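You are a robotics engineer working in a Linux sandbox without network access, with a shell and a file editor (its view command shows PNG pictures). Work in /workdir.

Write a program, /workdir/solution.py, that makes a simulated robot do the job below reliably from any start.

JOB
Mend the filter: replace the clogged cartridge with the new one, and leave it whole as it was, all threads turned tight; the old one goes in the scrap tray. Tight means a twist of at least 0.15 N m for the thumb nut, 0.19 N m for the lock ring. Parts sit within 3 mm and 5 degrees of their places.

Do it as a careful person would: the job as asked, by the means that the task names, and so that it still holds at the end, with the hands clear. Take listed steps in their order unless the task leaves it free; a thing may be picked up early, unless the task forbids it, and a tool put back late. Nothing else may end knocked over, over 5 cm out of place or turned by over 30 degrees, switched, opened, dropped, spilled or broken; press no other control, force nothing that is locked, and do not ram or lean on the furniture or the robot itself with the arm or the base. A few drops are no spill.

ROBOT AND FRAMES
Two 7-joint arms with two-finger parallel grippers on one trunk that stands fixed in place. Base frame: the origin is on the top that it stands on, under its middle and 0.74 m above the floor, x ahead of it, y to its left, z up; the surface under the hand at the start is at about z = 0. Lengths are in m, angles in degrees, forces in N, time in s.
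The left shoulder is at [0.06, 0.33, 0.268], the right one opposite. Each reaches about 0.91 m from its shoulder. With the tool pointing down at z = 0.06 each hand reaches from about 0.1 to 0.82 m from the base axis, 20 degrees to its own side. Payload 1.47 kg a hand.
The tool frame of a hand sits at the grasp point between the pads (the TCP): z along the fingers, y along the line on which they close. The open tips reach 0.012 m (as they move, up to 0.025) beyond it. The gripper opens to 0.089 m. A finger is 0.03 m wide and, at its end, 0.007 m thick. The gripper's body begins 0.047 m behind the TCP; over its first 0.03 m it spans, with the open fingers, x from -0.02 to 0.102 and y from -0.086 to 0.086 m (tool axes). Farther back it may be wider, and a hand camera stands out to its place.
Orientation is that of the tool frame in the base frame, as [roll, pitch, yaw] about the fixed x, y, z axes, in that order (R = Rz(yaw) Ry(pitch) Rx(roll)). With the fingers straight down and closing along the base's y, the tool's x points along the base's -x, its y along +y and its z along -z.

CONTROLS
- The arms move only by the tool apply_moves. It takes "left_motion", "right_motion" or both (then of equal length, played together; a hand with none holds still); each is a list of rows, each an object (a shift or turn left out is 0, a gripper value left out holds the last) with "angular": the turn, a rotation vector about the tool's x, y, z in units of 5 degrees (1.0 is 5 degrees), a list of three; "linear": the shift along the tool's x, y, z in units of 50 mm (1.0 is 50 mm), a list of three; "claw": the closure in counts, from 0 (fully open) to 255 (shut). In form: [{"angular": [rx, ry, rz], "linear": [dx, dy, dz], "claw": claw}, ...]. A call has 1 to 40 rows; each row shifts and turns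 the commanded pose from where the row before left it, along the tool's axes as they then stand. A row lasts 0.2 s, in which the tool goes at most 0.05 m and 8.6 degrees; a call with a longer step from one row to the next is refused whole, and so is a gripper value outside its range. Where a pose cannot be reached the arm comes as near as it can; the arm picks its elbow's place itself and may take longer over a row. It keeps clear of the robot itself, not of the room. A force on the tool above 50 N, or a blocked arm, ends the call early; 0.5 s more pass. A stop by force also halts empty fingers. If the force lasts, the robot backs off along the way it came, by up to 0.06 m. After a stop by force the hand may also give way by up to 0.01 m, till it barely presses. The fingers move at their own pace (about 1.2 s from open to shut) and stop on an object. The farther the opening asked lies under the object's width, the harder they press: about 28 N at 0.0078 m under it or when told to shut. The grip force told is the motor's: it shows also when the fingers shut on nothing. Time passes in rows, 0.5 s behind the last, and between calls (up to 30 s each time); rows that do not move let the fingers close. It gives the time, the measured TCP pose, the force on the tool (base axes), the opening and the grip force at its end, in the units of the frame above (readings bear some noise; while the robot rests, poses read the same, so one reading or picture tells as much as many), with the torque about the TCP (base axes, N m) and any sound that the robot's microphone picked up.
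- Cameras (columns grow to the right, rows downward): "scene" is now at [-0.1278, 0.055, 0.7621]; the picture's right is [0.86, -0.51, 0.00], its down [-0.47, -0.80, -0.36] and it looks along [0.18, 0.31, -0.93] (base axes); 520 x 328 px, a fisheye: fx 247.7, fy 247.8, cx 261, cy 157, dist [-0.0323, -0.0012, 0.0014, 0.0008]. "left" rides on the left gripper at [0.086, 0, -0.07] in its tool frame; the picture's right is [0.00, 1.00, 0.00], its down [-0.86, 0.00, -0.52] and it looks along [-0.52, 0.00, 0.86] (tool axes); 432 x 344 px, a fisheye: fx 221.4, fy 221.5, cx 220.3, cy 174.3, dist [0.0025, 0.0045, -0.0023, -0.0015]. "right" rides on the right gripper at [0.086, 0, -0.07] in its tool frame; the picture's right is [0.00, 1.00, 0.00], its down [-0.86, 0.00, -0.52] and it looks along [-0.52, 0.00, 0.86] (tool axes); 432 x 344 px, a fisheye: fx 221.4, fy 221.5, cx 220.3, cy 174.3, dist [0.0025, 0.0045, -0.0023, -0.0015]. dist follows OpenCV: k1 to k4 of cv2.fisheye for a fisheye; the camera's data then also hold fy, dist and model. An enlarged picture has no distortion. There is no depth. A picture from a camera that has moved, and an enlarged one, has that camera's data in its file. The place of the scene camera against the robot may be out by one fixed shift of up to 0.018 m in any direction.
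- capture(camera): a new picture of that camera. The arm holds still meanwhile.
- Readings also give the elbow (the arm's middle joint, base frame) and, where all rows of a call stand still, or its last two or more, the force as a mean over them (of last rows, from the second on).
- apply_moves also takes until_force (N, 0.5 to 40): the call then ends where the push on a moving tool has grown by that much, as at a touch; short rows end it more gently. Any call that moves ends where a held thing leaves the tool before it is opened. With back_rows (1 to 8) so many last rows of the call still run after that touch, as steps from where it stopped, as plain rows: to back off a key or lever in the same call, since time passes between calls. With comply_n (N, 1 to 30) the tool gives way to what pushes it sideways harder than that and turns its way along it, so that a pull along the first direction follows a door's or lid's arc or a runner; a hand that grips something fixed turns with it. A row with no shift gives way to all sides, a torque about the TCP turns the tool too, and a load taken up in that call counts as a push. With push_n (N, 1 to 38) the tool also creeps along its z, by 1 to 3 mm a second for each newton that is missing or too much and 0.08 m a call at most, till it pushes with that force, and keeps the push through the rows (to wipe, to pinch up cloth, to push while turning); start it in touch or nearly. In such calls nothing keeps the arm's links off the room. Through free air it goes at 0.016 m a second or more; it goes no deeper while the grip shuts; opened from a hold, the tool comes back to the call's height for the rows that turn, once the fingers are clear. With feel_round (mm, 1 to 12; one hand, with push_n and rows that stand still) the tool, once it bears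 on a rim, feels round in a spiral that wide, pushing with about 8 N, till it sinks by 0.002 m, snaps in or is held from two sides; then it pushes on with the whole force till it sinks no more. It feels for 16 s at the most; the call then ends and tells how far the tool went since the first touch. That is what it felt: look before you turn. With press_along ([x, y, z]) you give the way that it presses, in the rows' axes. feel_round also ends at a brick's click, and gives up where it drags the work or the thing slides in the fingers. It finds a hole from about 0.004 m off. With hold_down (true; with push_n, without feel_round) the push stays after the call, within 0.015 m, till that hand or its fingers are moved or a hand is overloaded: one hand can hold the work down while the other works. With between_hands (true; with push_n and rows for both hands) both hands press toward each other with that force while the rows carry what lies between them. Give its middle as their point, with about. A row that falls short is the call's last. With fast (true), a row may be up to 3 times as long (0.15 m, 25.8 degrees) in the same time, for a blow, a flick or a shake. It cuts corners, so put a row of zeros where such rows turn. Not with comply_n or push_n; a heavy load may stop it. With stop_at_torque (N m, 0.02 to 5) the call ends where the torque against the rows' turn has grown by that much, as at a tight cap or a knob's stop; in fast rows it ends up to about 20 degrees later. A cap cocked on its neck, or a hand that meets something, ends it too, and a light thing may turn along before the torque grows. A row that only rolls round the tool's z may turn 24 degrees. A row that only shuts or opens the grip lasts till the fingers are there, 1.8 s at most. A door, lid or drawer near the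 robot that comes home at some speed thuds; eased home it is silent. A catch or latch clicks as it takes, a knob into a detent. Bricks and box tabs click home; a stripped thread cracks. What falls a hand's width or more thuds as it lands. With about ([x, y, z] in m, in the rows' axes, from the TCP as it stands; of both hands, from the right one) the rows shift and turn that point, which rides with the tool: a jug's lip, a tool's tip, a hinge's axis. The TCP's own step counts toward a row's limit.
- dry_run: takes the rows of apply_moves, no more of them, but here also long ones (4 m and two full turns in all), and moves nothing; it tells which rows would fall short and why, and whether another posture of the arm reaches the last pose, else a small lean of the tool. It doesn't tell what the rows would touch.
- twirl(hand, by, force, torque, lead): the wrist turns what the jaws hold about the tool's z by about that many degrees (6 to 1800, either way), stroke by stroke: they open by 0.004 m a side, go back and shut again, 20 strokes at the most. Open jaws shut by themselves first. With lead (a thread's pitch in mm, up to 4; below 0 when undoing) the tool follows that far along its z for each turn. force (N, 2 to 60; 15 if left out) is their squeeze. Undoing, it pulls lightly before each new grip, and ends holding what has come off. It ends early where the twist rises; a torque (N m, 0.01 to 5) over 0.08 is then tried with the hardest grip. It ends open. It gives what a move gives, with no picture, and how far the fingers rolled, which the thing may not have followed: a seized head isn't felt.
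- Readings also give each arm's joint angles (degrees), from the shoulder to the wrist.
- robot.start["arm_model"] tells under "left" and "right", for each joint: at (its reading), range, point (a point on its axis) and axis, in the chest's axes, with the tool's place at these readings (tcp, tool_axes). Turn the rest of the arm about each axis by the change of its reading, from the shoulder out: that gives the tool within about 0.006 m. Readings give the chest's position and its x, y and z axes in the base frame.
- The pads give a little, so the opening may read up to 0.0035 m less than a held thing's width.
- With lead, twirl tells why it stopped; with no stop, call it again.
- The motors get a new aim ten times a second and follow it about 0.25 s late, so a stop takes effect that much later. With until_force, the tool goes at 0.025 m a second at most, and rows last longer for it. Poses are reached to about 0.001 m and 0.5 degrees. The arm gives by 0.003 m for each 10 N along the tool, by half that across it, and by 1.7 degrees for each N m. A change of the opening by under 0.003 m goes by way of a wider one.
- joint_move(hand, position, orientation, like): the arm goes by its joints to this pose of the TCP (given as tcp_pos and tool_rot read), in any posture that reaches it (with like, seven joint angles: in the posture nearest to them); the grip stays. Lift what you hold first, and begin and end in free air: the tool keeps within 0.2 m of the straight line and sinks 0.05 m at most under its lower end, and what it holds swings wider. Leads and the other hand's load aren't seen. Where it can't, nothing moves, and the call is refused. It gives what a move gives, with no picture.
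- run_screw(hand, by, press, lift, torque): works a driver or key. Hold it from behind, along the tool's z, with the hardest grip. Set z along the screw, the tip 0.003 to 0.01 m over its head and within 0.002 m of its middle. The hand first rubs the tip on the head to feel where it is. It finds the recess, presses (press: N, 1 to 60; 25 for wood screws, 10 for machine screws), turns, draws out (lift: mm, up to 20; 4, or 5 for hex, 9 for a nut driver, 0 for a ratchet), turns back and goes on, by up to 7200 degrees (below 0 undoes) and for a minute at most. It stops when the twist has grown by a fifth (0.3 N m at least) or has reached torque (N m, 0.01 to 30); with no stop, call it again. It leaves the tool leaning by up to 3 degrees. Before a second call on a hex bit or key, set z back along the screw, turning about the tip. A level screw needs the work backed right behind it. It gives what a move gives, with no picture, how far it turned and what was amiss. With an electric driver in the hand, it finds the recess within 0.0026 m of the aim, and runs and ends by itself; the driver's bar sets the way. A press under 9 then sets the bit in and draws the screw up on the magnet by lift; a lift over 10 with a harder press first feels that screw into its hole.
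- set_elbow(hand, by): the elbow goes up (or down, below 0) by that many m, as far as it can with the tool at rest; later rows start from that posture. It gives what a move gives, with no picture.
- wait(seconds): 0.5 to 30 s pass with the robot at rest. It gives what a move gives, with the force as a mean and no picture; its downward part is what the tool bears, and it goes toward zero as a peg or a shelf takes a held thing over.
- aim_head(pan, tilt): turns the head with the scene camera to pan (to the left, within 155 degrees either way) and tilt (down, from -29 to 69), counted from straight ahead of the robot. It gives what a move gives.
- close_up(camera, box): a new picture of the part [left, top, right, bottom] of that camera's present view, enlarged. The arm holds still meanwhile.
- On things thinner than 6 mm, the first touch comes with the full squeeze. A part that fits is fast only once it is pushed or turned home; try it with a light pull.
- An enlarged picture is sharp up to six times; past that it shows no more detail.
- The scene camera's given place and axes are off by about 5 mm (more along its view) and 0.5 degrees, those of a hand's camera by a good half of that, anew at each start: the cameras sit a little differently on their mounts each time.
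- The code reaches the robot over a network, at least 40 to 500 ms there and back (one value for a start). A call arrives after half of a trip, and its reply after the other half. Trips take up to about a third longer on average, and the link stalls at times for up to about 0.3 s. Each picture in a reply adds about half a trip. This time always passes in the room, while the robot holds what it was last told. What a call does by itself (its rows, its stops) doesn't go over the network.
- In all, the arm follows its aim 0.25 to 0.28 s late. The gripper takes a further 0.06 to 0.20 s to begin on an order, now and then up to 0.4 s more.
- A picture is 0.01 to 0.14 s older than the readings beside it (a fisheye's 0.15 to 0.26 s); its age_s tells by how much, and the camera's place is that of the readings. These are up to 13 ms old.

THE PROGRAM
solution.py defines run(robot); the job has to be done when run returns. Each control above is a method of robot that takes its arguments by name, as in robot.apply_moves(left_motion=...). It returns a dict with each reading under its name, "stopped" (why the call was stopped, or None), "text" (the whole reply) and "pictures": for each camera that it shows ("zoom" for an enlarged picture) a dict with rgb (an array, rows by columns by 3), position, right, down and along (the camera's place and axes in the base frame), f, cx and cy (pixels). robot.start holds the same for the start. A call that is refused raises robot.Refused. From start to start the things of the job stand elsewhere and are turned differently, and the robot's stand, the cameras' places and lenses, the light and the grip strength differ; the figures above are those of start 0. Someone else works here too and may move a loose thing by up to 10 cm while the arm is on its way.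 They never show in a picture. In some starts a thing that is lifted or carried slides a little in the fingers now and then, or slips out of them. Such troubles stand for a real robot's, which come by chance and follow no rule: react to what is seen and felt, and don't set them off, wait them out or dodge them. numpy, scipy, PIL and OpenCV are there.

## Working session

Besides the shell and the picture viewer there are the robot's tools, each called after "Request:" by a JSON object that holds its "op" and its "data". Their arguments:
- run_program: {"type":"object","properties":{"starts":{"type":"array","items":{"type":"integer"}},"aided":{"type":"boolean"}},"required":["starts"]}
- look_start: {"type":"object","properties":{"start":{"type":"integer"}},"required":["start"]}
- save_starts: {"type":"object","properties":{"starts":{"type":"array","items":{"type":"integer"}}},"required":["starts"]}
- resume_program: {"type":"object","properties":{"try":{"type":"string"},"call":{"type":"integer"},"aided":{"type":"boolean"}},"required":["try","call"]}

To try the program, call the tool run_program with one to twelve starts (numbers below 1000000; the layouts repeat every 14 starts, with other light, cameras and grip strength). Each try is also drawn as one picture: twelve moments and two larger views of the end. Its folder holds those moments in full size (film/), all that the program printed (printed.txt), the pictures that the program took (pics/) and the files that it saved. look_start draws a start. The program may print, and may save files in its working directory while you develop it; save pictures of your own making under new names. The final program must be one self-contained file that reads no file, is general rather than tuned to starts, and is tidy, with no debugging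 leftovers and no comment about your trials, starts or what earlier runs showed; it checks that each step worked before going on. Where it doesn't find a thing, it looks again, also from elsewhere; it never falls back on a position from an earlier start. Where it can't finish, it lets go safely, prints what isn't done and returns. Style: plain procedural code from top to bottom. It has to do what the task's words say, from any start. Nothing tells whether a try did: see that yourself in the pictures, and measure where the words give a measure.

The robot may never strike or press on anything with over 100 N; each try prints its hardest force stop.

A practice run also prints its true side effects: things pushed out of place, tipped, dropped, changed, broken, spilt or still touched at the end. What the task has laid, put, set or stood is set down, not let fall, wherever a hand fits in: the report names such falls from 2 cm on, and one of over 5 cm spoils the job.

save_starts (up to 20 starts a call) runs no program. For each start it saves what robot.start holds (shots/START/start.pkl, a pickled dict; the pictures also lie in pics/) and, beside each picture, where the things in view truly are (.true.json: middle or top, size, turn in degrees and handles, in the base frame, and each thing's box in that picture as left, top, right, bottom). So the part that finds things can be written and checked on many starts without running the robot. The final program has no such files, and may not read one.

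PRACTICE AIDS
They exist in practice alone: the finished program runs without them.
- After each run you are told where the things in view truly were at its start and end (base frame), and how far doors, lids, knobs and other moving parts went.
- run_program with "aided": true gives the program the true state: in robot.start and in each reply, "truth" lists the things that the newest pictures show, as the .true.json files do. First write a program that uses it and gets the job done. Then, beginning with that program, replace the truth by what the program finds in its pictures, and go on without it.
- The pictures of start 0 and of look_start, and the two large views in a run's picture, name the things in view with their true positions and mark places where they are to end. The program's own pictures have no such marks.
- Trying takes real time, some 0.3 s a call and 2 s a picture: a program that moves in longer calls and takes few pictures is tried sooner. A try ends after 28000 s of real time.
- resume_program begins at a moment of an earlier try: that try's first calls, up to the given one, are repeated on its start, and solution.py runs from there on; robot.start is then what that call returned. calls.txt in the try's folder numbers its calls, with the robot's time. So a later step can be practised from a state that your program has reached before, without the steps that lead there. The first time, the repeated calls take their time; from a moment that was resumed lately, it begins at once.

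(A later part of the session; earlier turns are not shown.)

```bash
cd /workdir; cat src/30_robot.py src/40_plan.py
```

```text
# ---------------------------------------------------------------- readings and plain moves

def call(control, **arguments):
    reply = getattr(state["robot"], control)(**arguments)
    state["readings"].update(reply)
    return reply


def reading(hand, name):
    return np.array(state["readings"][f"{hand}_{name}"], float)


def pose(hand):
    return reading(hand, "tcp_pos"), Rotation.from_euler("xyz", reading(hand, "tool_rot"), degrees=True).as_matrix()


def anchor(hand, share=1.0):
    """Draw the program's idea of the commanded pose toward the measured one, less the arm's give."""
    place, axes = pose(hand)
    place = place - axes @ (GIVE * (reading(hand, "ft_force") @ axes))
    aim, aim_axes = state["aim"].get(hand, (place, axes))
    swing = Rotation.from_matrix(aim_axes.T @ axes).as_rotvec()
    state["aim"][hand] = aim + share * (place - aim), aim_axes @ Rotation.from_rotvec(share * swing).as_matrix()


def play(hand, rows, **options):
    for first in range(0, len(rows), 40):
        reply = call("apply_moves", **{f"{hand}_motion": rows[first:first + 40]}, **options)
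        if reply["stopped"]:
            break
    return reply


def rows_through(hand, poses, step, turn):
    place, axes = state["aim"][hand]
    rows = []
    for goal, goal_axes in poses:
        swing = Rotation.from_matrix(axes.T @ goal_axes).as_rotvec(degrees=True).round(6)
        count = int(max(np.linalg.norm(goal - place) / step, np.linalg.norm(swing) / turn)) + 1
        for _ in range(count):
            rows.append({"linear": ((goal - place) @ axes / count / 0.05).tolist(), "angular": (swing / count / 5).tolist()})
            axes = axes @ Rotation.from_rotvec(swing / count, degrees=True).as_matrix()
        place = goal
    return rows


def move(hand, poses, step=0.025, turn=8.0, **options):
    """Go in straight lines through the poses; gives the reason if the move was stopped."""
    reply = play(hand, rows_through(hand, poses, step, turn), **options)
    state["aim"][hand] = poses[-1]
    stopped = reply["stopped"] or ("out of reach" if "out of reach" in reply["text"] else None)
    anchor(hand, 1.0 if stopped else 0.55)
    return stopped


def in_reach(hand, poses):
    return "fall short" not in call("dry_run", **{f"{hand}_motion": rows_through(hand, poses, 0.2, 30)})["text"]


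def move_to(hand, place, axes, **options):
    return move(hand, [(place, axes)], **options)


def move_to_height(hand, z, **options):
    place, axes = state["aim"][hand]
    return move_to(hand, at_height(place, z), axes, **options)


def settle(hand, place, axes, **options):
    """Go to a pose and correct until the readings agree with it."""
    stopped = move_to(hand, place, axes, **options)
    for _ in range(4):
        error = pose(hand)[0] - place
        if stopped or (np.hypot(*error[:2]) < 0.0005 and abs(error[2]) < 0.001):
            break
        stopped = move_to(hand, place, axes)
    return stopped


def set_opening(hand, width):
    play(hand, [{"claw": int(round(np.clip(1 - width / WIDEST, 0, 1) * 255))}])


def holds(hand, width):
    return abs(reading(hand, "gripper_width") - width) < 0.0025 and reading(hand, "gripper_force") > 8


def labelled(picture, camera):
    picture = dict(picture, camera=camera)
    for name in ("position", "right", "down", "along"):
        picture[name] = np.array(picture[name], float)
    if camera in HANDS:
        picture["tool"] = pose(camera)[1]
        picture["position"] += picture["tool"] @ state["camera shift"][camera]
    return picture


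def look(camera):
    return labelled(call("capture", camera=camera)["pictures"][camera], camera)


def look_closely(view, point, radius):
    """An enlarged picture of the ball around a point, from where the view was just taken."""
    middle = project(view, point)
    half = view["f"] * radius / np.linalg.norm(point - view["position"])
    size = np.array(view["rgb"].shape[1::-1])
    low = np.clip(middle - half, 0, size - 40)
    box = [int(edge) for edge in (*low, *np.clip(middle + half, low + 40, size))]
    return labelled(call("close_up", camera=view["camera"], box=box)["pictures"]["zoom"], view["camera"])


# ---------------------------------------------------------------- the arms and the room around them

def other_than(hand):
    return HANDS[1 - HANDS.index(hand)]


def shoulder(hand):
    return state["arms"][hand]["point"][0] + state["chest"]


def arm_frames(hand, posture):
    """The tool's place and axes, and a point on each joint's axis with its direction."""
    arm = state["arms"][hand]
    turns = Rotation.from_rotvec(arm["axis"] * (posture - arm["at"])[:, None], degrees=True).as_matrix()
    rotation, shift, points, directions = np.eye(3), state["chest"], [], []
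    for point, axis, turn in zip(arm["point"], arm["axis"], turns):
        points.append(rotation @ point + shift)
        directions.append(rotation @ axis)
        shift = shift + rotation @ (point - turn @ point)
        rotation = rotation @ turn
    return rotation @ arm["tcp"] + shift, rotation @ arm["tool_axes"].T, np.array(points), np.array(directions)


def solve(hand, place, axes, posture):
    """The posture near the given one that puts the tool at a pose, or None."""
    limits = state["arms"][hand]["range"]
    for _ in range(25):
        now, now_axes, points, directions = arm_frames(hand, posture)
        error = np.r_[place - now, 0.3 * Rotation.from_matrix(axes @ now_axes.T).as_rotvec()]
        if np.linalg.norm(error) < 0.0005:
            return posture
        jacobian = np.hstack([np.cross(directions, now - points), 0.3 * directions]).T
        change = np.degrees(jacobian.T @ np.linalg.solve(jacobian @ jacobian.T + 1e-4 * np.eye(6), error))
        posture = np.clip(posture + change * min(1, 23 / abs(change).max()), limits[:, 0] + 4, limits[:, 1] - 4)
    return None


def natural_posture(hand, place, axes, bend=1):
    """The posture with the elbow up, the arm turned toward the wrist and the wrist bent to the given side."""
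    seed = np.array([state["arms"][hand]["axis"][0, 2] * bearing(place - 0.25 * axes[:, 2] - shoulder(hand)), -15, 0, 150, 0, 0, 0])
    _, straight, _, directions = arm_frames(hand, seed)
    wrist = np.array([np.cross(directions[5], directions[4]), directions[5], directions[4]])
    angles = Rotation.from_matrix(wrist @ axes @ straight.T @ wrist.T).as_euler("ZYZ", degrees=True)
    seed[4:] = wrap(angles * [1, bend, np.sign(directions[4] @ directions[6])] + (bend < 0) * np.array([180, 0, 180]))
    return solve(hand, place, axes, seed)


def arm_balls(hand, posture):
    """Balls that enclose the hand and the arm, as rows of x, y, z and radius."""
    place, axes, points, directions = arm_frames(hand, posture)
    bones = [points[1], points[3], points[5], place - 0.25 * axes[:, 2], place - 0.18 * axes[:, 2]]
    arm = np.vstack([np.linspace(start, end, 6)[1:] for start, end in zip(bones, bones[1:])]
                    + [points[joint] + np.outer([-half, half], directions[joint]) for joint, half in ((3, 0.06), (5, 0.04))])
    return np.vstack([np.c_[place + HAND_BALLS[:, :3] @ axes.T, HAND_BALLS[:, 3]], np.c_[arm, np.full(len(arm), 0.06)]])


def clearance(hand, posture, obstacles, travelling=False):
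    """The arm's distance from the obstacles; on its travels the bench and the held part count too."""
    if posture is None:
        return -1.0
    balls = arm_balls(hand, posture)
    if travelling and state["held"]:
        place, axes, _, _ = arm_frames(hand, posture)
        rim = place + axes @ state["hold"] + circle(PARTS[state["held"]]["radius"] - 0.008, 0.01 - SLIDE)
        balls = np.vstack([balls, np.c_[rim, np.full(len(rim), 0.01)]])
    gaps = obstacles.query(balls[:, :3], distance_upper_bound=0.2)[0]
    return (np.minimum(gaps, balls[:, 2] if travelling else 1) - balls[:, 3]).min()


def post(place, radius, top):
    return at_height(place, 0) + np.vstack([circle(radius, z) for z in np.arange(top, 0, -0.01)] + [[0, 0, top]])


def obstacles_for(hand, target=None):
    """Points on all that a hand has to keep clear of, but for what stands at its target."""
    other = other_than(hand)
    balls = arm_balls(other, reading(other, "joint angles"))
    points = [state["room"], post(shoulder(other), 0.065, 0.35), shoulder(other) + circle(0.13, count=24),
              *(balls[:, :3] + balls[:, 3:] * way for way in np.vstack([np.eye(3), -np.eye(3)]))]
    if "filter" in state:
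        place, yaw = state["tray"]
        rim = np.vstack([lattice([-0.063, 0.063], np.linspace(-0.048, 0.048, 11), [0.015, 0.035]),
                         lattice(np.linspace(-0.063, 0.063, 13), [-0.048, 0.048], [0.015, 0.035])])
        points.append(at_height(place, 0) + rim @ turn_z(yaw).T)
        posts = [(state["filter"], 0.045, 0.035), (state["filter"], 0.003, ROD_TOP)]
        posts += [(foot, PARTS[name]["radius"], foot[2] + PARTS[name]["height"])
                  for name, foot in state["places"].items() if name not in (state["held"], state["lost"])]
        points += [post(*shape) for shape in posts if target is None or apart(shape[0], target) > 0.01]
    return cKDTree(np.vstack(points))


def map_room(pictures):
    """The free part of the bench, and points on the walls, the cards, the clutter and the camera's mast."""
    free = ndimage.binary_opening(layer(pictures, 0.0)["bench"] > 0.5, iterations=2)
    patches = ndimage.label(free)[0]
    free = patches == np.argmax(np.bincount(patches[free]))
    state["free"] = free = free | (apart(GRID, state["places"]["new cartridge"]) < 0.025)
    middle, size, angle = cv2.minAreaRect(GRID[free].astype(np.float32))
    corners = cv2.boxPoints((middle, (size[0] - 0.03, size[1] - 0.03), angle))
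    edges = [np.linspace(start, end, 70) for start, end in zip(corners, np.roll(corners, 1, 0))]
    walled = sorted(edges, key=lambda edge: np.linalg.norm(edge, axis=1).min())[1:]
    points = [np.c_[edge, np.full(len(edge), z)] for edge in walled for z in np.arange(0, 0.8, 0.025)]
    for score, place, yaw in spot_leaflets(pictures):
        if score > 0.6:
            card = lattice([0], np.linspace(-0.22, 0.22, 30), np.linspace(0, 0.27, 20))
            lean = np.outer(card[:, 2], [0.5, 0, 0])
            points.append(at_height(place, 0) + np.vstack([card + lean, card + [0.2, 0, 0] - lean / 2]) @ turn_z(yaw).T)
    clutter = GRID[::3, ::3][~ndimage.binary_dilation(free, iterations=2)[::3, ::3]]
    for place, radius in ((state["tray"][0], 0.11), (state["filter"], 0.08), (state["places"]["new cartridge"], 0.03)):
        clutter = clutter[np.linalg.norm(clutter - place[:2], axis=1) > radius]
    state["room"] = np.vstack([state["room"], *points, np.c_[clutter, np.full(len(clutter), 0.035)]])


def mast():
    pole = np.vstack([np.linspace([0, 0, 0], [0, 0, 0.1], 5), np.linspace([0, 0, 0.1], [-0.13, 0, 0.75], 30)])
    plate = lattice(np.linspace(-0.1, 0.075, 12), np.linspace(-0.026, 0.026, 4), [0.085, 0.1])
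    return np.vstack([plate, post([0, 0], 0.045, 0.04), *(pole + offset for offset in circle(0.018, count=4))])


def room_on_way(hand, postures, obstacles):
    """The least clearance on a way by the joints; the wider a leg swings, the more room it needs."""
    return min(clearance(hand, first + share * (last - first), obstacles, True) - share * (1 - share) * stray(hand, first, last) / 2
               for first, last in zip(postures, postures[1:]) for share in np.linspace(0, 1, int(abs(last - first).max() / 6) + 5))


def stray(hand, first, last):
    """How far the tool leaves the straight line on a move by the joints."""
    start, middle, end = (arm_frames(hand, posture)[0] for posture in np.linspace(first, last, 3))
    return np.linalg.norm(middle - (start + end) / 2)


def plan_ways(hand, place, axes, bend):
    """Ways to a pose, the best first: the room on it, the height to rise to, the postures to pass and the height to arrive at."""
    obstacles = obstacles_for(hand)
    start, start_axes = state["aim"][hand]
    first, top, ways = reading(hand, "joint angles"), max(start[2], 0.13), []
    for z in top + np.arange(0, max(place[2] - top, 0) + 0.25, 0.02):
        risen = solve(hand, at_height(start, z), start_axes, first)
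        if risen is not None and (z == top or abs(risen[2]) < 20):
            first, top = risen, z
        arrival = max(z, place[2])
        last = natural_posture(hand, at_height(place, arrival), axes, bend)
        if last is not None and z > place[2] - 0.02 and (not ways or abs(last[2]) < 20):
            ways.append((room_on_way(hand, [first, last], obstacles), top, [first, last], arrival))
    for _, top, (first, last), arrival in ways[:7:3]:
        for turn, (lift, fold) in product((first[0], last[0]), RAISED_ARMS):
            if max(way[0] for way in ways) < 0.012:
                postures = [first, *(np.r_[turn, lift, 0, fold, wrist[4:]] for wrist in (first, last)), last]
                ways.append((room_on_way(hand, postures, obstacles) - 0.002, top, postures, arrival))
    return sorted(ways, key=lambda way: 0.02 * way[3] - min(way[0], 0.02))


def fallen(name):
    return state["axes"][name][2] < 0.999


def lying(name):
    return abs(state["axes"][name][2]) < 0.9


def needs_tipping(name):
    return fallen(name) and name != "old cartridge"


def grip_pose(name, foot, heading, lean, height=None):
    """The pose that puts the pads' middle over a part's foot, with the fingertips just clear of its support."""
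    axes = tool_axes(heading, lean)
    if height is None:
        height = PAD_MIDDLE + middle_height(name, state["axes"][name]) if fallen(name) else PARTS[name]["grip"]
    least = 0.0018 + abs(axes[2]) @ [0.015, 0, PAD_MIDDLE]
    return foot + max(height - PAD_MIDDLE, least) * UP - PAD_MIDDLE * axes[:, 2], axes


def hover_pose(name, foot, heading, lean=0):
    return grip_pose(name, foot, heading, lean, max(PARTS[name]["height"], PARTS[name]["width"] * fallen(name)) + 0.05)


def heading_of(hand):
    return bearing(pose(hand)[1][:, 1]) + 90


def grip_width(name, heading):
    if state["held"] == name:
        return state["width"]
    endwise = abs(state["axes"][name] @ turn_z(heading)[:, 1]) > 0.5
    return PARTS[name]["height" if endwise else "width"]


def out_of_sight(camera, places, obstacles):
    return obstacles.query(np.linspace(places, camera, 20)[3:], distance_upper_bound=0.02)[0].min(0) < 0.013


def fingertips(name, foot, heading, lean):
    place, axes = grip_pose(name, foot, heading, lean)
    return place + lattice([-0.01, 0.01], [-1, 1], [0, 0.018]) * [1, grip_width(name, heading) / 2 + 0.0135, 1] @ axes.T


def grip_spot(name, foot, heading, lean, obstacles):
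    """Where to take a part: a little off its middle if the fingers lack room there, and a lying bowl beyond its ring."""
    if state["held"] == name or foot[2] > 0.02:
        return foot
    if name == "bowl":
        return foot + 0.017 * at_height(state["axes"][name], 0)
    spots = [foot + shift * turn_z(heading)[:, 0] for shift in (0, -0.005, 0.005, -0.009, 0.009)]
    return max(spots, key=lambda spot: min(obstacles.query(fingertips(name, spot, heading, lean))[0].min(), 0.013))


def rate_grip(hand, name, foot, heading, lean, obstacles, margin):
    """How well a hand can come down on a part's place, by its room, its view and the arm's ease; -1 if it cannot.

    A margin above zero also demands that the part is in view.
    """
    spot = grip_spot(name, foot, heading, lean, obstacles)
    place, axes = grip_pose(name, spot, heading, lean)
    above = natural_posture(hand, place + 0.1 * UP, axes)
    if above is None or abs(above[6]) > 135 + abs(lean) / 2 or abs(above[4]) > 40 + 2 * abs(lean):
        return -1
    postures = [solve(hand, place + rise * UP, axes, above) for rise in (0, 0.03, 0.06, 0.1, 0.2)]
    room = min(obstacles.query(fingertips(name, spot, heading, lean))[0].min() - 0.008,
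               *(clearance(hand, posture, obstacles) for posture in postures))
    failures = sum(apart(tried, foot) < 0.01 and (abs(wrap(np.subtract(angles, [heading, lean]))) < [35, 25]).all()
                   for tried, *angles in state["tried"])
    hidden = out_of_sight(hover_pose(name, foot, heading, lean)[0] + axes @ HAND_CAMERA, foot, obstacles)
    if room <= margin or failures > 1 or (hidden and margin > 0):
        return -1
    return min(room, 0.03) - 0.02 * hidden - 3e-4 * (abs(above[4]) + abs(postures[0] - above).max())


def plan_heading(hand, name, foot, lean=0, prefer=None, step=15, margin=0.0):
    """The best heading to take or set down a part with, or None; a lying one is laid so that it can be tipped up next."""
    obstacles = obstacles_for(hand, foot)
    prefer = heading_of(hand) if prefer is None else prefer
    choices = []
    for change in wrap(np.arange(0, 360, step)):
        heading = prefer + change
        score = rate_grip(hand, name, foot, heading, lean, obstacles, margin) - 3e-5 * abs(change)
        if score > -0.5 and state["held"] == name and lying(name) and needs_tipping(name):
            along = heading + bearing(state["axes"][name])
            score += max(min(rate_grip(hand, name, foot, along + flip + roll, TIP_LEANS[0], obstacles, 0.008) for roll in (-8, 8))
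                         for flip in {0, 180 * PARTS[name]["even"]})
        if score > -0.5:
            choices.append((score, heading))
    return max(choices)[1] if choices else None


def plan_grip(hand, name, goal):
    """The heading and the lean to take a part with: if possible so that it can be tipped up or brought to the goal."""
    part, foot, along = PARTS[name], state["places"][name], bearing(state["axes"][name])
    step = 15 if not lying(name) else 90 if abs(state["axes"][name][2]) < 0.05 else 180
    if needs_tipping(name):
        ways = [(lean, 15 if not lying(name) else 180 if part["even"] else 360, 0.003) for lean in TIP_LEANS]
    else:
        leans = [lean for lean in LEANS[:4] if goal is None or plan_heading(hand, name, goal, lean) is not None]
        ways = [(lean, step, margin) for margin in (0.002, 0.0) for lean in leans]
    for lean, step, margin in ways + [(lean, step, margin) for margin in (0.0, -0.006, -0.012) for lean in LEANS]:
        heading = plan_heading(hand, name, foot, lean, along + 180 * (lean > 0) if lying(name) else None, step, margin)
        if heading is not None:
            return heading, lean
    state.update(tried=[], lost=name)
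    raise Setback(f"the hand has no room for the {name}")


def axis_pose(heading, lean, z, back=0.0):
    """A pose for a grip on the filter's axis, or so far back from it."""
    axes = tool_axes(heading, lean)
    return at_height(state["filter"] - 0.006 * axes[:, 2] - back * turn_z(heading)[:, 0], z), axes


def ring_entry(heading, lean):
    return [axis_pose(heading, lean, z, back) for z, back in ((0.19, 0.065), (0.14, 0.06), (0.09, 0.055), (RING_GRIP, 0))]


def follow(hand, posture, poses, obstacles):
    """The postures along a path, as far as the arm goes smoothly, with room to spare and not tightly folded."""
    postures = []
    for place, axes in poses:
        before, posture = posture, solve(hand, place, axes, posture)
        if clearance(hand, posture, obstacles) < 0.015 or abs(posture - before).max() > 25 or (abs(posture) > EASY_RANGE).any():
            break
        postures.append(posture)
    return postures


def plan_ring_strokes(hand):
    """Ways to turn the ring, the best first: lean, wrist bend, middle heading and the stroke to each side of it."""
    obstacles = obstacles_for(hand, state["filter"])
    plans = []
    for lean, bend in ((55, 1), (55, -1), (65, 1), (65, -1)):
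        for middle in range(-180, 180, 5):
            entry = ring_entry(middle, lean)
            first = natural_posture(hand, *entry[0], bend)
            postures = [] if first is None else follow(hand, first, entry, obstacles)
            if len(postures) < len(entry):
                continue
            sides = [follow(hand, postures[-1], [axis_pose(middle + way * angle, lean, RING_GRIP) for angle in range(5, 46, 5)],
                            obstacles) for way in (-1, 1)]
            count = min(map(len, sides))
            if count > 1:
                sweep = np.array(sides[0][:count][::-1] + postures[-1:] + sides[1][:count])
                plans.append((5 * count - abs(np.diff(sweep, axis=0)).max() - lean / 5, lean, bend, middle, 5 * count))
    return [plan[1:] for plan in sorted(plans, reverse=True)]


def plan_spot(hand, name):
    """A free place on the bench for the held part, well apart from all else and in easy reach."""
    room = ndimage.distance_transform_edt(state["free"]) * CELL
    things = [(state["tray"][0], 0.085), (state["filter"], 0.06)] + [(tried, 0) for tried, *_ in state["tried"]]
    for place, radius in things + [(foot, 0.04) for other, foot in state["places"].items() if other != name]:
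        room = np.minimum(room, apart(GRID, place) - radius)
    reach = apart(GRID, shoulder(hand))
    score = np.minimum(room, 0.07) - 0.1 * apart(GRID, state["filter"]) - 0.05 * (GRID[..., 0] < 0.05)
    score[(room < 0.015 + PARTS[name]["radius"]) | (reach < 0.25) | (reach > 0.55)] = -1
    score[(apart(GRID, [0, 0]) < 0.16) | (apart(GRID, shoulder(other_than(hand))) < 0.27)] = -1
    while score.max() > -1:
        spot = at_height(peak(score)[1], 0)
        if all(plan_heading(hand, name, spot, each) is not None for each in {0, state["lean"]}):
            return spot
        score[apart(GRID, spot) < 0.03] = -1
    raise Setback(f"there is no free place for the {name}")
```

```bash
cd /workdir; cat src/50_look.py
```

```text
# ---------------------------------------------------------------- getting about and looking around

def check(stopped, doing):
    """After a move: notice a part that has slipped out, and a stop."""
    name = state["held"]
    if name and not holds(state["hand"], state["width"]):
        state.update(held=None, lost=name)
        state["places"][name] = at_height(pose(state["hand"])[0], 0)
        set_opening(state["hand"], state["width"] + 0.018)
        raise Setback(f"the {name} slipped out of the fingers")
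    if stopped:
        raise Setback(f"stopped while {doing}: {stopped}")


def move_joints(hand, postures, place, axes):
    """Go through the postures to a pose, in hops so short that the arm keeps to the planned way; False if one is refused."""
    hops = []
    for first, last in zip(postures, postures[1:]):
        count = max(np.sqrt(stray(hand, first, last) / 0.03), abs(last - first)[4] / 35)
        hops.extend(np.linspace(first, last, int(count) + 2)[1:])
    for posture in hops:
        goal, goal_axes = (place, axes) if posture is hops[-1] else arm_frames(hand, posture)[:2]
        try:
            reply = call("joint_move", hand=hand, position=goal.tolist(), like=posture.tolist(),
                         orientation=Rotation.from_matrix(goal_axes).as_euler("xyz", degrees=True).tolist())
        except state["robot"].Refused:
            return False
        anchor(hand)
        check(reply["stopped"], "travelling")
    return True


def travel(hand, place, axes, bend=1):
    """Go to a pose through free air, as high as the things on the way demand."""
    for choice in range(4):
        for room, top, postures, arrival in plan_ways(hand, place, axes, bend)[choice:choice + 1]:
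            if room < -0.015:
                break
            if top > state["aim"][hand][0][2] + 0.003:
                stopped = move_to_height(hand, top)
                check(stopped != "out of reach" and stopped, "rising")
            if move_joints(hand, postures, at_height(place, arrival), axes):
                if arrival > place[2] + 0.003:
                    check(move_to(hand, place, axes, until_force=10), "coming down")
                return
    raise Setback("the arm finds no way to its goal")


def park(hand):
    side = np.sign(shoulder(hand)[1])
    travel(hand, np.array([0.28, 0.3 * side, 0.35]), tool_axes(-110 * side))


def view_from(hand, place, heading):
    """A list with the picture from a pose; empty if the pose cannot be had."""
    place, axes = np.array(place), tool_axes(heading)
    if clearance(hand, natural_posture(hand, place, axes), obstacles_for(hand)) < 0:
        return []
    try:
        travel(hand, place, axes)
    except Setback:
        return []
    if not state["held"]:
        set_opening(hand, WIDEST)
    return [look(hand)]


def head_view(pan):
    call("aim_head", pan=float(pan), tilt=62)
    return [look("scene")]


def tour(z):
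    """Pictures of the whole bench from both hands and the head."""
    pictures = view_from("left", [0.28, 0.3, z], 140)
    pictures += view_from("right", [0.27, -0.08, z], 170) + view_from("right", [0.27, -0.08, z], 45) + head_view(-45)
    pictures += view_from("right", [0.28, -0.3, z], 110) + head_view(0) + view_from("left", [0.28, 0.3, z], -110)
    return pictures + view_from("left", [0.27, 0.08, z], -170) + view_from("left", [0.27, 0.08, z], -45) + head_view(45)


def survey(pictures):
    """Find the filter, the tray and the new cartridge, map the bench and choose the hand for the work."""
    for z in (0.35, 0.42):
        pictures = pictures + tour(z)
        learn_bench_colour(pictures)
        bench = ndimage.uniform_filter(layer(pictures, 0.0)["bench"], 21) > 0.3
        filter_score, filter_place = spot_filter(pictures)
        tray_score, *tray = spot_tray(pictures)
        distance = apart(GRID, filter_place)
        spare_score, spare = peak(cartridge_score(pictures) * bench * (distance > 0.05) / (1 + (distance / 0.3) ** 4))
        if filter_score > 0.15 and tray_score > 0.25 and spare_score > 0.15:
            break
    if filter_score < 0.1 or tray_score < 0.15:
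        raise RuntimeError("the filter or the scrap tray cannot be seen")
    state["filter"], state["tray"] = at_height(filter_place, 0), tray
    state["places"] = {name: seat(name) for name in PARTS}
    state["places"]["new cartridge"] = at_height(spare, 0)
    map_room(pictures)
    hand, idle = sorted(HANDS, key=lambda each: apart([filter_place, tray[0]], shoulder(each)).max())
    if apart(pose(idle)[0], state["filter"]) < 0.25:
        park(idle)
    state["hand"] = hand


def seat(name):
    return at_height(state["filter"], PARTS[name]["seat"] + (thread_rise(name) if name in THREADS else 0))


def thread_rise(name):
    return np.clip(state["undone"][name], 0, THREADS[name]["length"]) / 360 * THREADS[name]["pitch"]


def in_filter(name):
    return name != state["held"] and state["places"][name][2] > 0.04


def in_tray(places):
    middle, yaw = state["tray"]
    return (abs((places[..., :2] - middle) @ turn_z(yaw)[:2, :2]) < [0.058, 0.043]).all(-1)


def set_axis(axis):
    state["filter"] = at_height(axis, 0)
    state["places"].update({name: seat(name) for name in PARTS if in_filter(name)})


def outward_at(hand, place):
    return bearing(place - shoulder(hand))


def find_axis(hand):
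    """Views of the plate's screws from three sides give the filter's axis and the camera's true place."""
    pictures = []
    for aside in np.array([-120, 0, 120]) + np.random.uniform(-20, 20):
        travel(hand, at_height(state["filter"], 0.215), tool_axes(outward_at(hand, state["filter"]) + aside))
        call("wait", seconds=0.5)
        pictures.append(look_closely(look(hand), at_height(state["filter"], 0.02), 0.07))
    found = fit_screws(pictures)
    if found is None:
        raise Setback("the filter's screws cannot be made out")
    set_axis(found[0])
    state["camera shift"][hand] += found[1]


def inspect(hand, name, guess):
    """The part's foot and axis, if the hand's camera shows it near the guess."""
    call("wait", seconds=0.5)
    score, *seen = measure(look(hand), name, guess)
    return seen if score > SEEN else None


def refine_axis(hand):
    """The bare nut, seen from two opposite sides, lies midway between the two measures."""
    seen = []
    for aside in (90, -90):
        travel(hand, *hover_pose("thumb nut", seat("thumb nut"), outward_at(hand, state["filter"]) + aside))
        nut = inspect(hand, "thumb nut", seat("thumb nut"))
        if nut is None:
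            raise Setback("the thumb nut is not to be seen on the rod")
        seen.append(nut[0])
    set_axis(np.mean(seen, 0))
    state["camera shift"][hand] += (seen[0] - seen[1]) / 2 @ pose(hand)[1]


def resting_places(view, name):
    """Where in a view a lost part may be: on the bench as it was mapped, close to the filter or the mast, or in the tray."""
    half = PARTS[name]["width"] / 2
    ground = state["free"] | in_tray(GRID) | (apart(GRID, state["filter"]) < 0.055) | (apart(GRID, [0, 0]) < 0.08)
    cells = ndimage.distance_transform_edt(ndimage.binary_closing(ground, iterations=3)) * CELL > max(half - 0.013, 0)
    things = [(foot, 0.008) for other, foot in state["places"].items() if other != name]
    for place, radius in things + [(state["filter"], 0.025), ([0, 0], 0.035)]:
        cells &= apart(GRID, place) > radius + half
    cells = GRID[cells & (apart(GRID, view["position"]) < 0.33)]
    feet = np.c_[cells, TRAY_FLOOR * in_tray(cells)]
    return feet[~out_of_sight(view["position"], feet + half * UP, obstacles_for(view["camera"]))]


def candidates(view, name):
    """The measures of a part at its seat, if it was last seen there, and at the likeliest places in a view."""
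    if apart(state["places"][name], state["filter"]) < 0.03:
        yield measure(view, name, seat(name))[0], seat(name), UP
    feet = resting_places(view, name)
    for _ in range(3):
        score, foot, _ = fit(view, name, feet, CELL, PARTS[name]["tilts"])
        if score < 0.3:
            return
        feet = feet[apart(feet, foot) > 0.025]
        score, foot, axis = measure(view, name, foot)
        # The filter's fittings resemble the parts, and the tray's rim the disc, so a find beside them has to be plain.
        doubtful = apart(foot, state["filter"]) < 0.05 or (name == "baffle disc" and apart(foot, state["tray"][0]) < 0.1)
        yield score - 0.25 * doubtful, foot, axis


def search(hand, name):
    """Look for a part from high above, first near its last place and then all over the bench."""
    last, best = state["places"][name], (SEEN, None, None)
    views = [(last, 0), (last, 110), (last, -110), (state["filter"], 60), (state["filter"], -60)]
    for place, aside in views + [(np.array([0.2, y, 0]), aside) for y in (-0.1, 0.1, 0.5) for aside in (-70, 70)]:
        outward = outward_at(hand, place)
        place = place + max(0.22 - apart(place, shoulder(hand)), 0) * turn_z(outward)[:, 0]
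        for view in view_from(hand, at_height(place, 0.3), outward + aside):
            best = best_of([best, *candidates(view, name)])
        if best[0] > SURE - 0.1 * (aside < 0):
            break
    if best[1] is None:
        raise Setback(f"the {name} cannot be found")
    state["places"][name], state["axes"][name], state["lost"] = *best[1:], None


def find_tray(hand):
    """Look for the tray anew, since it may have been moved."""
    place = at_height(state["tray"][0], 0)
    cells = square(place, 0.24, CELL)[..., :2]
    pictures = []
    for aside in (-50, 50):
        pictures += view_from(hand, at_height((place + state["filter"]) / 2, 0.32), bearing(place - state["filter"]) + aside)
    score, *tray = spot_tray(pictures + head_view(bearing(place)), cells)
    if score < 0.3:
        raise Setback("the scrap tray is not to be seen")
    state["tray"] = tray
```

```bash
cd /workdir; cat src/60_work.py; tail -30 runs/033_start121/printed.txt; cat build.sh
```

```text
# ---------------------------------------------------------------- handling parts

def load_pose(foot, heading):
    """The pose that puts the held part's foot at a place."""
    axes = tool_axes(heading, state["lean"])
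    return foot - axes @ state["hold"], axes


def held_foot(hand):
    place, axes = pose(hand)
    return place + axes @ state["hold"]


def note_hold(hand, name, foot, lean, width):
    """While a part is held, its foot counts in the tool's axes, and its axis and turn count from the hand's heading."""
    place, axes = pose(hand)
    state.update(held=name, tried=[], lean=lean, width=width, hold=(foot - place) @ axes * [1, 0, 1])
    note_turn(name, -heading_of(hand))


def note_turn(name, angle):
    state["turned"][name] += angle
    state["axes"][name] = turn_z(angle) @ state["axes"][name]


def note_tipping(name):
    """If leaning the hand over tips the fallen part up, count the part as it will then be set down."""
    axis, now = state["axes"][name], tool_axes(0, state["lean"])
    ends = (1, -1) if PARTS[name]["even"] else (1,)
    lean, tipped = max(((lean, end * tool_axes(0, lean) @ (axis @ now)) for lean in LEANS for end in ends), key=lambda way: way[1][2])
    if tipped[2] > 0.93 or (axis[2] < -0.9 and tipped[2] > -0.2):
        state["hold"] += middle_height(name, axis) * now[2] - middle_height(name, tipped) * tool_axes(0, lean)[2]
        state["lean"], state["axes"][name] = lean, tipped


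def approach(hand, name, goal):
    """Bring the hand over a part, following it if it has fallen or was moved; gives the heading and the lean."""
    searched = None
    for attempt in range(6):
        hidden = False
        if state["lost"] == name:
            search(hand, name)
            hidden = searched is not None and apart(searched, state["places"][name]) < 0.005
            searched = state["places"][name]
        foot, axis = state["places"][name], state["axes"][name]
        heading, lean = plan_grip(hand, name, goal)
        state["tried"].append((foot, heading, lean))
        set_opening(hand, grip_width(name, heading) + 0.02)
        travel(hand, *hover_pose(name, foot, heading, lean))
        seen = (foot, axis) if hidden else inspect(hand, name, foot)
        if seen is None:
            state["lost"] = name
        elif in_filter(name):
            return heading, lean
        else:
            state["places"][name], state["axes"][name] = seen
            agreement = abs(seen[1] @ axis) if PARTS[name]["even"] else seen[1] @ axis
            if agreement > 0.99 or attempt > 2:
                return heading, lean
    raise Setback(f"the {name} is not where it seemed to be")


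def over_rod(name):
    """The place of a part's foot just before it goes on the rod; the ring hangs down from the bowl."""
    return at_height(state["filter"], ROD_TOP + (0.018 if name == "bowl" else 0.006))


def lift_clear(hand):
    """Draw the held part up, off the rod if it sits on it; if it resists, set it back."""
    name, (place, axes), foot = state["held"], state["aim"][hand], held_foot(hand)
    on_rod = apart(foot, state["filter"]) < 0.02
    stopped = None
    if on_rod and name == "bowl":
        # The twist rolls the ring, which the flange takes along, out of the mouth of its thread.
        stopped = move(hand, [(place + 0.003 * UP, axes), (place + 0.012 * UP, turn_z(30) @ axes)], 0.002, 2, until_force=20)
    rise = (over_rod(name)[2] if on_rod else 0.005) + SLIDE - foot[2]
    stopped = stopped or move_to_height(hand, place[2] + rise, step=0.005, until_force=15)
    check(None, "lifting")
    if stopped:
        move_to_height(hand, place[2], step=0.002, until_force=4)
        let_go(hand)
        raise Setback(f"the {name} resists being lifted")


def take(hand, name, goal=None):
    if state["held"] == name:
        return
    heading, lean = approach(hand, name, goal)
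    foot, width = state["places"][name], grip_width(name, heading)
    spot = grip_spot(name, foot, heading, lean, obstacles_for(hand, foot))
    reach = settle if in_filter(name) else move_to
    check(reach(hand, *grip_pose(name, spot, heading, lean), step=0.005, until_force=6), f"reaching for the {name}")
    set_opening(hand, width - 0.009)
    if not holds(hand, width):
        set_opening(hand, width + 0.02)
        raise Setback(f"the fingers did not get hold of the {name}")
    note_hold(hand, name, foot, lean, width)
    state["sure hold"] = name == "old cartridge" or not (fallen(name) or apart(spot, foot) > 0.006)
    lift_clear(hand)
    if needs_tipping(name):
        note_tipping(name)


def let_go(hand):
    """Open the fingers and rise off the part."""
    name, foot, heading = state["held"], held_foot(hand), heading_of(hand)
    state["held"], state["tried"], state["places"][name] = None, [], foot
    note_turn(name, heading)
    set_opening(hand, state["width"] + 0.018)
    check(move_to(hand, *hover_pose(name, foot, heading, state["lean"]), step=0.012), f"leaving the {name}")


def is_clear(hand, spot, ground):
    """Whether the hand's camera shows bare ground on its side of a spot."""
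    patch = spot + lattice([0.012, 0.02, 0.028], [-0.016, 0, 0.016], [0]) @ turn_z(heading_of(hand)).T
    view = look(hand)
    return sample(materials(view)[ground], project(view, patch)).mean() > 0.5


def set_down(hand, spot, ground):
    """Set the held part down by touch and see how it has come to rest."""
    name = state["held"]
    heading = plan_heading(hand, name, spot, state["lean"])
    if heading is None:
        raise Setback(f"the hand has no room to set the {name} down")
    state["tried"].append((spot, heading, state["lean"]))
    travel(hand, *load_pose(spot + 0.065 * UP, heading))
    if state["lean"] < 20 and not lying(name) and not is_clear(hand, spot, ground):
        raise Setback(f"the place for the {name} is not as it was")
    touched = move_to(hand, *load_pose(spot + 0.02 * UP, heading), step=0.005, until_force=4) \
        or move_to(hand, *load_pose(spot - 0.015 * UP, heading), step=0.002, until_force=3)
    check(None if touched else "nothing is under it", f"setting the {name} down")
    let_go(hand)
    state["places"][name][2] = spot[2]
    seen = inspect(hand, name, state["places"][name])
    if seen is None:
        state["lost"] = name
        raise Setback(f"the {name} is not where it was set down")
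    state["places"][name], state["axes"][name] = seen


def set_on_bench(hand):
    set_down(hand, plan_spot(hand, state["held"]), "bench")


def set_aside(hand, name):
    """Stand a part upright on free bench; a fallen one comes up by a quarter turn at a time."""
    for _ in range(5):
        take(hand, name)
        set_on_bench(hand)
        if not fallen(name):
            return
    raise Setback(f"the {name} does not stay upright")


def fetch(hand, name, goal):
    """Take a part in a grip that suits the goal, by way of the bench if need be."""
    for _ in range(6):
        take(hand, name, goal)
        if state["sure hold"] and state["lean"] < 20 and plan_heading(hand, name, goal, state["lean"]) is not None:
            return
        set_on_bench(hand)
    raise Setback(f"the {name} cannot be had in a good grip")


def scrap_old_cartridge(hand):
    name = "old cartridge"
    find_tray(hand)
    spot = at_height(state["tray"][0], TRAY_FLOOR)
    fetch(hand, name, spot)
    set_down(hand, spot, "red")
    find_tray(hand)
    if not in_tray(state["places"][name]):
        state["lost"] = name
        raise Setback("the old cartridge is not in the tray")


def slip_on(hand, heading):
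    """Lower the held part over the rod to its seat, feeling for the hole if it catches."""
    name = state["held"]
    depth = seat(name)[2]
    travel(hand, *load_pose(over_rod(name) + SLIDE * UP, heading))
    settle(hand, *load_pose(over_rod(name), heading), step=0.005, until_force=4)
    for _ in range(4):
        check(None, "lowering")
        move_to_height(hand, state["aim"][hand][0][2] + depth - 0.003 - held_foot(hand)[2], step=0.003, until_force=4)
        check(None, "lowering")
        short = held_foot(hand)[2] - depth
        if short < 0.0025 or (short < SLIDE and sits_right(hand, name)):
            return
        play(hand, [{}] * 5, push_n=8, feel_round=3, press_along=(-UP @ pose(hand)[1]).tolist())
        anchor(hand)
    lift_clear(hand)
    set_on_bench(hand)
    raise Setback(f"the {name} does not go over the rod")


def sits_right(hand, name):
    seen = inspect(hand, name, seat(name))
    return seen is not None and apart(seen[0], state["filter"]) < 0.002 and seen[1][2] > 0.9


def put_in(hand, name):
    fetch(hand, name, seat(name))
    slip_on(hand, plan_heading(hand, name, seat(name), state["lean"], -state["turned"][name], margin=-0.01))
    let_go(hand)
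    state["places"][name] = seat(name)
    if not sits_right(hand, name):
        raise Setback(f"the {name} does not sit right")


# ---------------------------------------------------------------- threads

def thread_height(name):
    return THREADS[name]["grip"] + thread_rise(name)


def arc(start, end, lean, low, high, pace):
    count = int(abs(end - start) / pace) + 2
    return [axis_pose(heading, lean, z) for heading, z in np.linspace([start, low], [end, high], count)]


def stroke(hand, name, stance, way, pace, twist):
    """Swing back, grip the ring or nut and turn it once (way 1 undoes); gives the angle and the reason of a stop."""
    thread, (lean, middle, half), z = THREADS[name], stance, thread_height(name)
    start, end = middle - way * half, middle + way * half
    set_opening(hand, thread["width"] + 0.011)
    swing = arc(middle + wrap(heading_of(hand) - middle), start, lean, z, z, thread["pace"] + 2)
    check(move(hand, swing, turn=thread["pace"] + 2.5) or move(hand, swing[-1:]), "swinging back")
    set_opening(hand, 0)
    if not holds(hand, thread["width"]):
        raise Setback(f"the fingers did not get hold of the {name}")
    rise = way * 2 * half / 360 * thread["pitch"] - (0.0006 if way < 0 else 0)
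    stopped = move(hand, arc(start, end, lean, z, z + rise, pace)[1:], turn=pace + 2, stop_at_torque=twist)
    turned = wrap(heading_of(hand) - middle) + way * half
    state["undone"][name] += turned
    return abs(turned), stopped


def is_free(hand):
    """Try the held ring or nut with a light pull."""
    before = pose(hand)[0][2]
    stopped = move_to_height(hand, state["aim"][hand][0][2] + 0.005, step=0.001, until_force=7)
    return not stopped and pose(hand)[0][2] - before > 0.0035


def unscrew(hand, name, stance):
    """Undo stroke by stroke; True with the part held just above its thread, False if the arm should start afresh."""
    thread, postures = THREADS[name], []
    while state["undone"][name] < 2 * thread["length"]:
        check(stroke(hand, name, stance, 1, thread["pace"], 4 * thread["twist"])[1], f"undoing the {name}")
        if state["undone"][name] > thread["length"] and is_free(hand):
            state["undone"][name] = thread["length"]
            return True
        postures.append(reading(hand, "joint angles"))
        if abs(postures[-1] - postures[0]).max() > 10:
            return False
    raise RuntimeError(f"the {name} does not come free")


def screw_down(hand, name, stance):
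    """Do up stroke by stroke; True once the twist is met twice in a row, False if the arm should start afresh."""
    thread, postures, met = THREADS[name], [], False
    while state["undone"][name] > -thread["length"]:
        pace = 2 if met else 4 if state["undone"][name] < 2 * stance[2] + 60 else thread["pace"]
        turned, stopped = stroke(hand, name, stance, -1, pace, thread["twist"])
        if met and stopped and turned < 20:
            if state["undone"][name] > 360:
                unscrew(hand, name, stance)
                raise Setback(f"the {name} jams before it is home")
            for nip in thread["nips"]:
                stroke(hand, name, (*stance[:2], nip / 2), -1, 3, 3 * thread["twist"])
            state["undone"][name] = 0
            return True
        met = bool(stopped)
        if not met:
            postures.append(reading(hand, "joint angles"))
            if abs(postures[-1] - postures[0]).max() > 10:
                return False
    raise RuntimeError(f"the {name} does not get tight")


def reach_nut(hand):
    """Put the open fingers beside the nut; gives the lean, the middle heading and the stroke to each side."""
    middle = outward_at(hand, state["filter"])
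    set_opening(hand, THREADS["thumb nut"]["width"] + 0.018)
    travel(hand, *hover_pose("thumb nut", seat("thumb nut"), middle))
    check(settle(hand, *axis_pose(middle, 0, thread_height("thumb nut")), step=0.005, until_force=6), "reaching for the nut")
    return 0, middle, NUT_STROKE


def undo_nut(hand):
    name = "thumb nut"
    if in_filter(name):
        while not unscrew(hand, name, reach_nut(hand)):
            pass
        note_hold(hand, name, at_height(state["filter"], pose(hand)[0][2] - PARTS[name]["grip"]), 0, PARTS[name]["width"])
        lift_clear(hand)
    set_aside(hand, name)


def do_up_nut(hand):
    name = "thumb nut"
    while not screw_down(hand, name, reach_nut(hand)):
        pass
    set_opening(hand, PARTS[name]["width"] + 0.018)
    move_to(hand, *hover_pose(name, seat(name), heading_of(hand)), step=0.012)
    if not sits_right(hand, name):
        raise Setback("the thumb nut is not home")


def reach_ring(hand):
    """Put the open fingers beside the ring; gives the lean, the middle heading and the stroke to each side."""
    z = thread_height("lock ring")
    for lean, bend, middle, half in plan_ring_strokes(hand)[:24:3]:
        entry = ring_entry(middle, lean)
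        try:
            travel(hand, *entry[0], bend)
        except Setback:
            continue
        if in_reach(hand, entry + arc(middle, middle - half, lean, z, z, 12) + arc(middle - half, middle + half, lean, z, z, 12)):
            set_opening(hand, THREADS["lock ring"]["width"] + 0.016)
            check(move(hand, entry[1:-1]), "nearing the ring")
            check(move(hand, [axis_pose(middle, lean, z)], step=0.005, until_force=8), "reaching for the ring")
            return lean, middle, half
    raise Setback("the arm cannot get at the lock ring")


def leave_ring(hand, stance):
    lean, middle, _ = stance
    z = thread_height("lock ring")
    set_opening(hand, THREADS["lock ring"]["width"] + 0.016)
    back = arc(middle + wrap(heading_of(hand) - middle), middle, lean, z, z, 7)
    check(move(hand, back + ring_entry(middle, lean)[-2::-1]), "leaving the ring")


def work_ring(hand, turning):
    done = False
    while not done:
        stance = reach_ring(hand)
        try:
            done = turning(hand, "lock ring", stance)
        finally:
            leave_ring(hand, stance)


def take_off_bowl(hand):
    if in_filter("bowl"):
        work_ring(hand, unscrew)
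    set_aside(hand, "bowl")


# ---------------------------------------------------------------- the job

def prepare(robot):
    arms = {hand: {name: np.array(value, float) for name, value in robot.start["arm_model"][hand].items()} for hand in HANDS}
    for arm in arms.values():
        arm["axis"] /= np.linalg.norm(arm["axis"], axis=1, keepdims=True)
    state.clear()
    state.update({"robot": robot, "readings": dict(robot.start), "arms": arms, "chest": np.array(robot.start["chest position"]),
                  "aim": {}, "bench colour": {}, "camera shift": {hand: np.zeros(3) for hand in HANDS},
                  "room": mast(), "held": None, "lost": None, "tried": [], "axes": dict.fromkeys(PARTS, UP),
                  "turned": dict.fromkeys(PARTS, 0.0), "undone": dict.fromkeys(THREADS, 0.0)})
    for hand in HANDS:
        anchor(hand)


def withdraw(hand):
    """Set down what is held, on free bench or else right below, and take the hand away."""
    if state["held"]:
        with suppress(Setback, state["robot"].Refused):
            set_on_bench(hand)
    with suppress(Setback, state["robot"].Refused):
        if state["held"]:
            move_to_height(hand, 0.02, step=0.003, until_force=3)
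            let_go(hand)
        set_opening(hand, reading(hand, "gripper_width") + 0.015)
        park(hand)


def persist(step, *arguments):
    for _ in range(14):
        try:
            return step(state["hand"], *arguments)
        except Setback as setback:
            print(f"Trying again: {setback}.")
    return step(state["hand"], *arguments)


def run(robot):
    steps = [("measure the filter", find_axis),
             ("take off the lock ring and the bowl", take_off_bowl),
             ("measure the rod", refine_axis),
             ("take off the thumb nut", undo_nut),
             ("take off the baffle disc", set_aside, "baffle disc"),
             ("scrap the old cartridge", scrap_old_cartridge),
             ("put in the new cartridge", put_in, "new cartridge"),
             ("put the baffle disc back", put_in, "baffle disc"),
             ("put the thumb nut back", put_in, "thumb nut"),
             ("tighten the thumb nut", do_up_nut),
             ("put the bowl back", put_in, "bowl"),
             ("tighten the lock ring", work_ring, screw_down),
             ("clear the hands", park)]
    prepare(robot)
    try:
        survey([labelled(picture, camera) for camera, picture in robot.start["pictures"].items()])
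        while steps:
            persist(*steps[0][1:])
            steps.pop(0)
        print("The filter is mended.")
    except (Setback, RuntimeError, robot.Refused) as trouble:
        print(f"Giving up: {trouble}. Not done: {', '.join(step[0] for step in steps)}.")
        if "hand" in state:
            withdraw(state["hand"])
317.0 INJECT bowl 2
320.1 Trying again: the bowl slipped out of the fingers.
381.5 Trying again: the bowl is not where it was set down.
487.4 Trying again: the arm finds no way to its goal.
501.8 Trying again: the arm finds no way to its goal.
#!/bin/sh
cd /workdir; cat src/*.py > solution.py
[ "$1" = final ] || cat dev/shim.py >> solution.py
python -m py_compile solution.py && wc -l solution.py
```

```bash
cd /workdir; ls runs/033_start121 runs/033_start122; tail -12 runs/033_start121/calls.txt | cut -c1-300; cat runs/033_start112/printed.txt | head -40; cat dev/shim.py dev/e16.py; ls runs | tail -30
```

```text
runs/033_start121:
calls.txt
film
film.png
pics
printed.txt
solution.py
285 558.8 s close_up
286 562.1 s close_up
287 567.7 s joint_move
288 569.1 s joint_move
289 570.7 s apply_moves
290 570.9 s capture
291 573.6 s close_up
292 576.7 s close_up
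293 579.9 s close_up
294 584.4 s joint_move
295 585.2 s apply_moves
296 585.4 s capture
308.6 INJECT bowl 2
311.9 Trying again: the bowl slipped out of the fingers.
371.0 Trying again: stopped while reaching for the bowl: stopped in row 24 (left hand): the forc
385.2 Trying again: stopped while reaching for the bowl: stopped in row 24 (left hand): the forc
527.9 Trying again: the arm finds no way to its goal.
537.5 Trying again: the arm finds no way to its goal.
607.5 Trying again: the arm finds no way to its goal.
610.0 Trying again: the arm finds no way to its goal.
689.7 Trying again: the arm finds no way to its goal.
694.5 Trying again: the arm finds no way to its goal.
694.5 Trying again: the hand has no room for the bowl.
756.0 Trying again: the arm finds no way to its goal.
763.6 Trying again: the arm finds no way to its goal.
1016.0 Trying again: stopped while reaching for the bowl: out of reach.
1082.6 Trying again: the arm finds no way to its goal.
1087.2 Giving up: the arm finds no way to its goal. Not done: take off the lock ring and the bowl


import pickle as _pk, sys as _sys, traceback as _tb
_LOG=[]; _call=call; _run=run; _measure=measure
def _where():
    f=_sys._getframe(2); n=[]
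    while f and f.f_code.co_name not in ('run','persist'): n.append(f.f_code.co_name); f=f.f_back
    return '/'.join(n[::-1])
def call(control,**k):
    try: r=_call(control,**k)
    except Exception as e:
        _LOG.append(('note',{'where':_where()},{'text':'REFUSED '+str(e)})); raise
    _LOG.append((control,dict(k,where=_where()),r)); return r
def measure(view,name,guess,*a,**k):
    r=_measure(view,name,guess,*a,**k)
    _LOG.append(('note',{'where':_where()},{'text':f'measure {name} guess {np.round(guess,4)} -> {np.round(r[1],4)} axis {r[0]:.2f} {r[2].round(2)} {state["filter"].round(4)} shift {state["camera shift"]["left"].round(4)}'})); return r
def print(*a):
    import builtins; builtins.print(state['readings'].get('t'),*[str(x)[:90] for x in a]); _LOG.append(('note',{'where':''},{'text':'PRINT '+' '.join(map(str,a))}))
def run(robot):
    _LOG.append(('start',{'where':''},robot.start))
    try: _run(robot)
    finally: _pk.dump(_LOG,open('log.pkl','wb'))
_persist=persist; _survey=survey; _prepare=prepare; _N=[0]; _RES=None
def persist(step,*a):
    _N[0]+=1
    if _RES and _N[0]<_RES['n']: return
    import copy
    _LOG.append(('note',{'where':'','state':copy.deepcopy({k:v for k,v in state.items() if k not in('robot','readings')}),'n':_N[0]},{'text':f'STEP {_N[0]} {step.__name__} {[x for x in a if isinstance(x,str)]}'}))
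    return _persist(step,*a)
def survey(p):
    if not _RES: _survey(p)
def prepare(robot):
    if not _RES: return _prepare(robot)
    state.update(_RES['state'],robot=robot,readings={}); call('wait',seconds=0.5); robot.start['pictures']={}

_clear=is_clear
def is_clear(hand,spot,ground):
    r=_clear(hand,spot,ground); v=labelled(_LOG[-1][2]['pictures'][hand],hand)
    patch = spot + lattice([0.012, 0.02, 0.028], [-0.016, 0, 0.016], [0]) @ turn_z(heading_of(hand)).T
    _LOG.append(('note',{'where':''},{'text':f'clear {ground} {sample(materials(v)[ground],project(v,patch)).mean():.2f} {(sample(log_colours(v),project(v,patch)).mean(0)-state["bench colour"][hand]).round(2)}'})); return r
_mj=move_joints
def move_joints(hand,postures,place,axes):
    f=_sys._getframe(1)
    if f.f_locals.get('room',1)<0.005 or len(postures)>2: _LOG.append(('note',{'where':''},{'text':f'ROOM {f.f_locals["room"]:.3f} {len(postures)} {_where()[-40:]} {place.round(2)} {reading(hand,"joint angles").round()}>{postures[-1].round()}'}))
    return _mj(hand,postures,place,axes)

_travel=travel; _PLAN={}; _rng=np.random.default_rng()
for _n in _rng.choice(['bowl','thumb nut','baffle disc','old cartridge','new cartridge'],3,replace=False,p=[.25,.2,.22,.13,.2]):
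    _PLAN[str(_n)]=int(_rng.choice({'bowl':[2,11],'thumb nut':[4,9],'baffle disc':[5,8],'old cartridge':[6],'new cartridge':[7]}[_n]))
def travel(hand,place,axes,bend=1):
    name=state['held']
    if name and _PLAN.get(name)==_N[0]:
        del _PLAN[name]
        p,ax=state['aim'][hand]; up=_rng.uniform(.06,.15) if _N[0]>6 else _rng.uniform(.0,.03)
        side=unit(at_height(place-p,0))*(_rng.uniform(0,.04) if _N[0]<7 else 0)
        rows=rows_through(hand,[(p+up*UP,ax),(p+up*UP+side,ax)],.02,8)
        rows[-1]['claw']=int((1-(state['width']+.004)/WIDEST)*255)
        play(hand,rows+[{},{}]); set_opening(hand,state['width']-.009); anchor(hand); print('INJECT',name,_N[0])
    return _travel(hand,place,axes,bend)
026_start77
026_start78
026_start81
026_start82
027_start85
027_start88
027_start89
027_start93
027_start94
027_start95
027_start97
028_start94
029_start94
030_start94
031_start94
032_start100
032_start101
032_start104
032_start105
032_start106
032_start109
032_start110
032_start98
033_start112
033_start113
033_start115
033_start117
033_start118
033_start121
033_start123ls: cannot access 'runs/033_start122': No such file or directory
```

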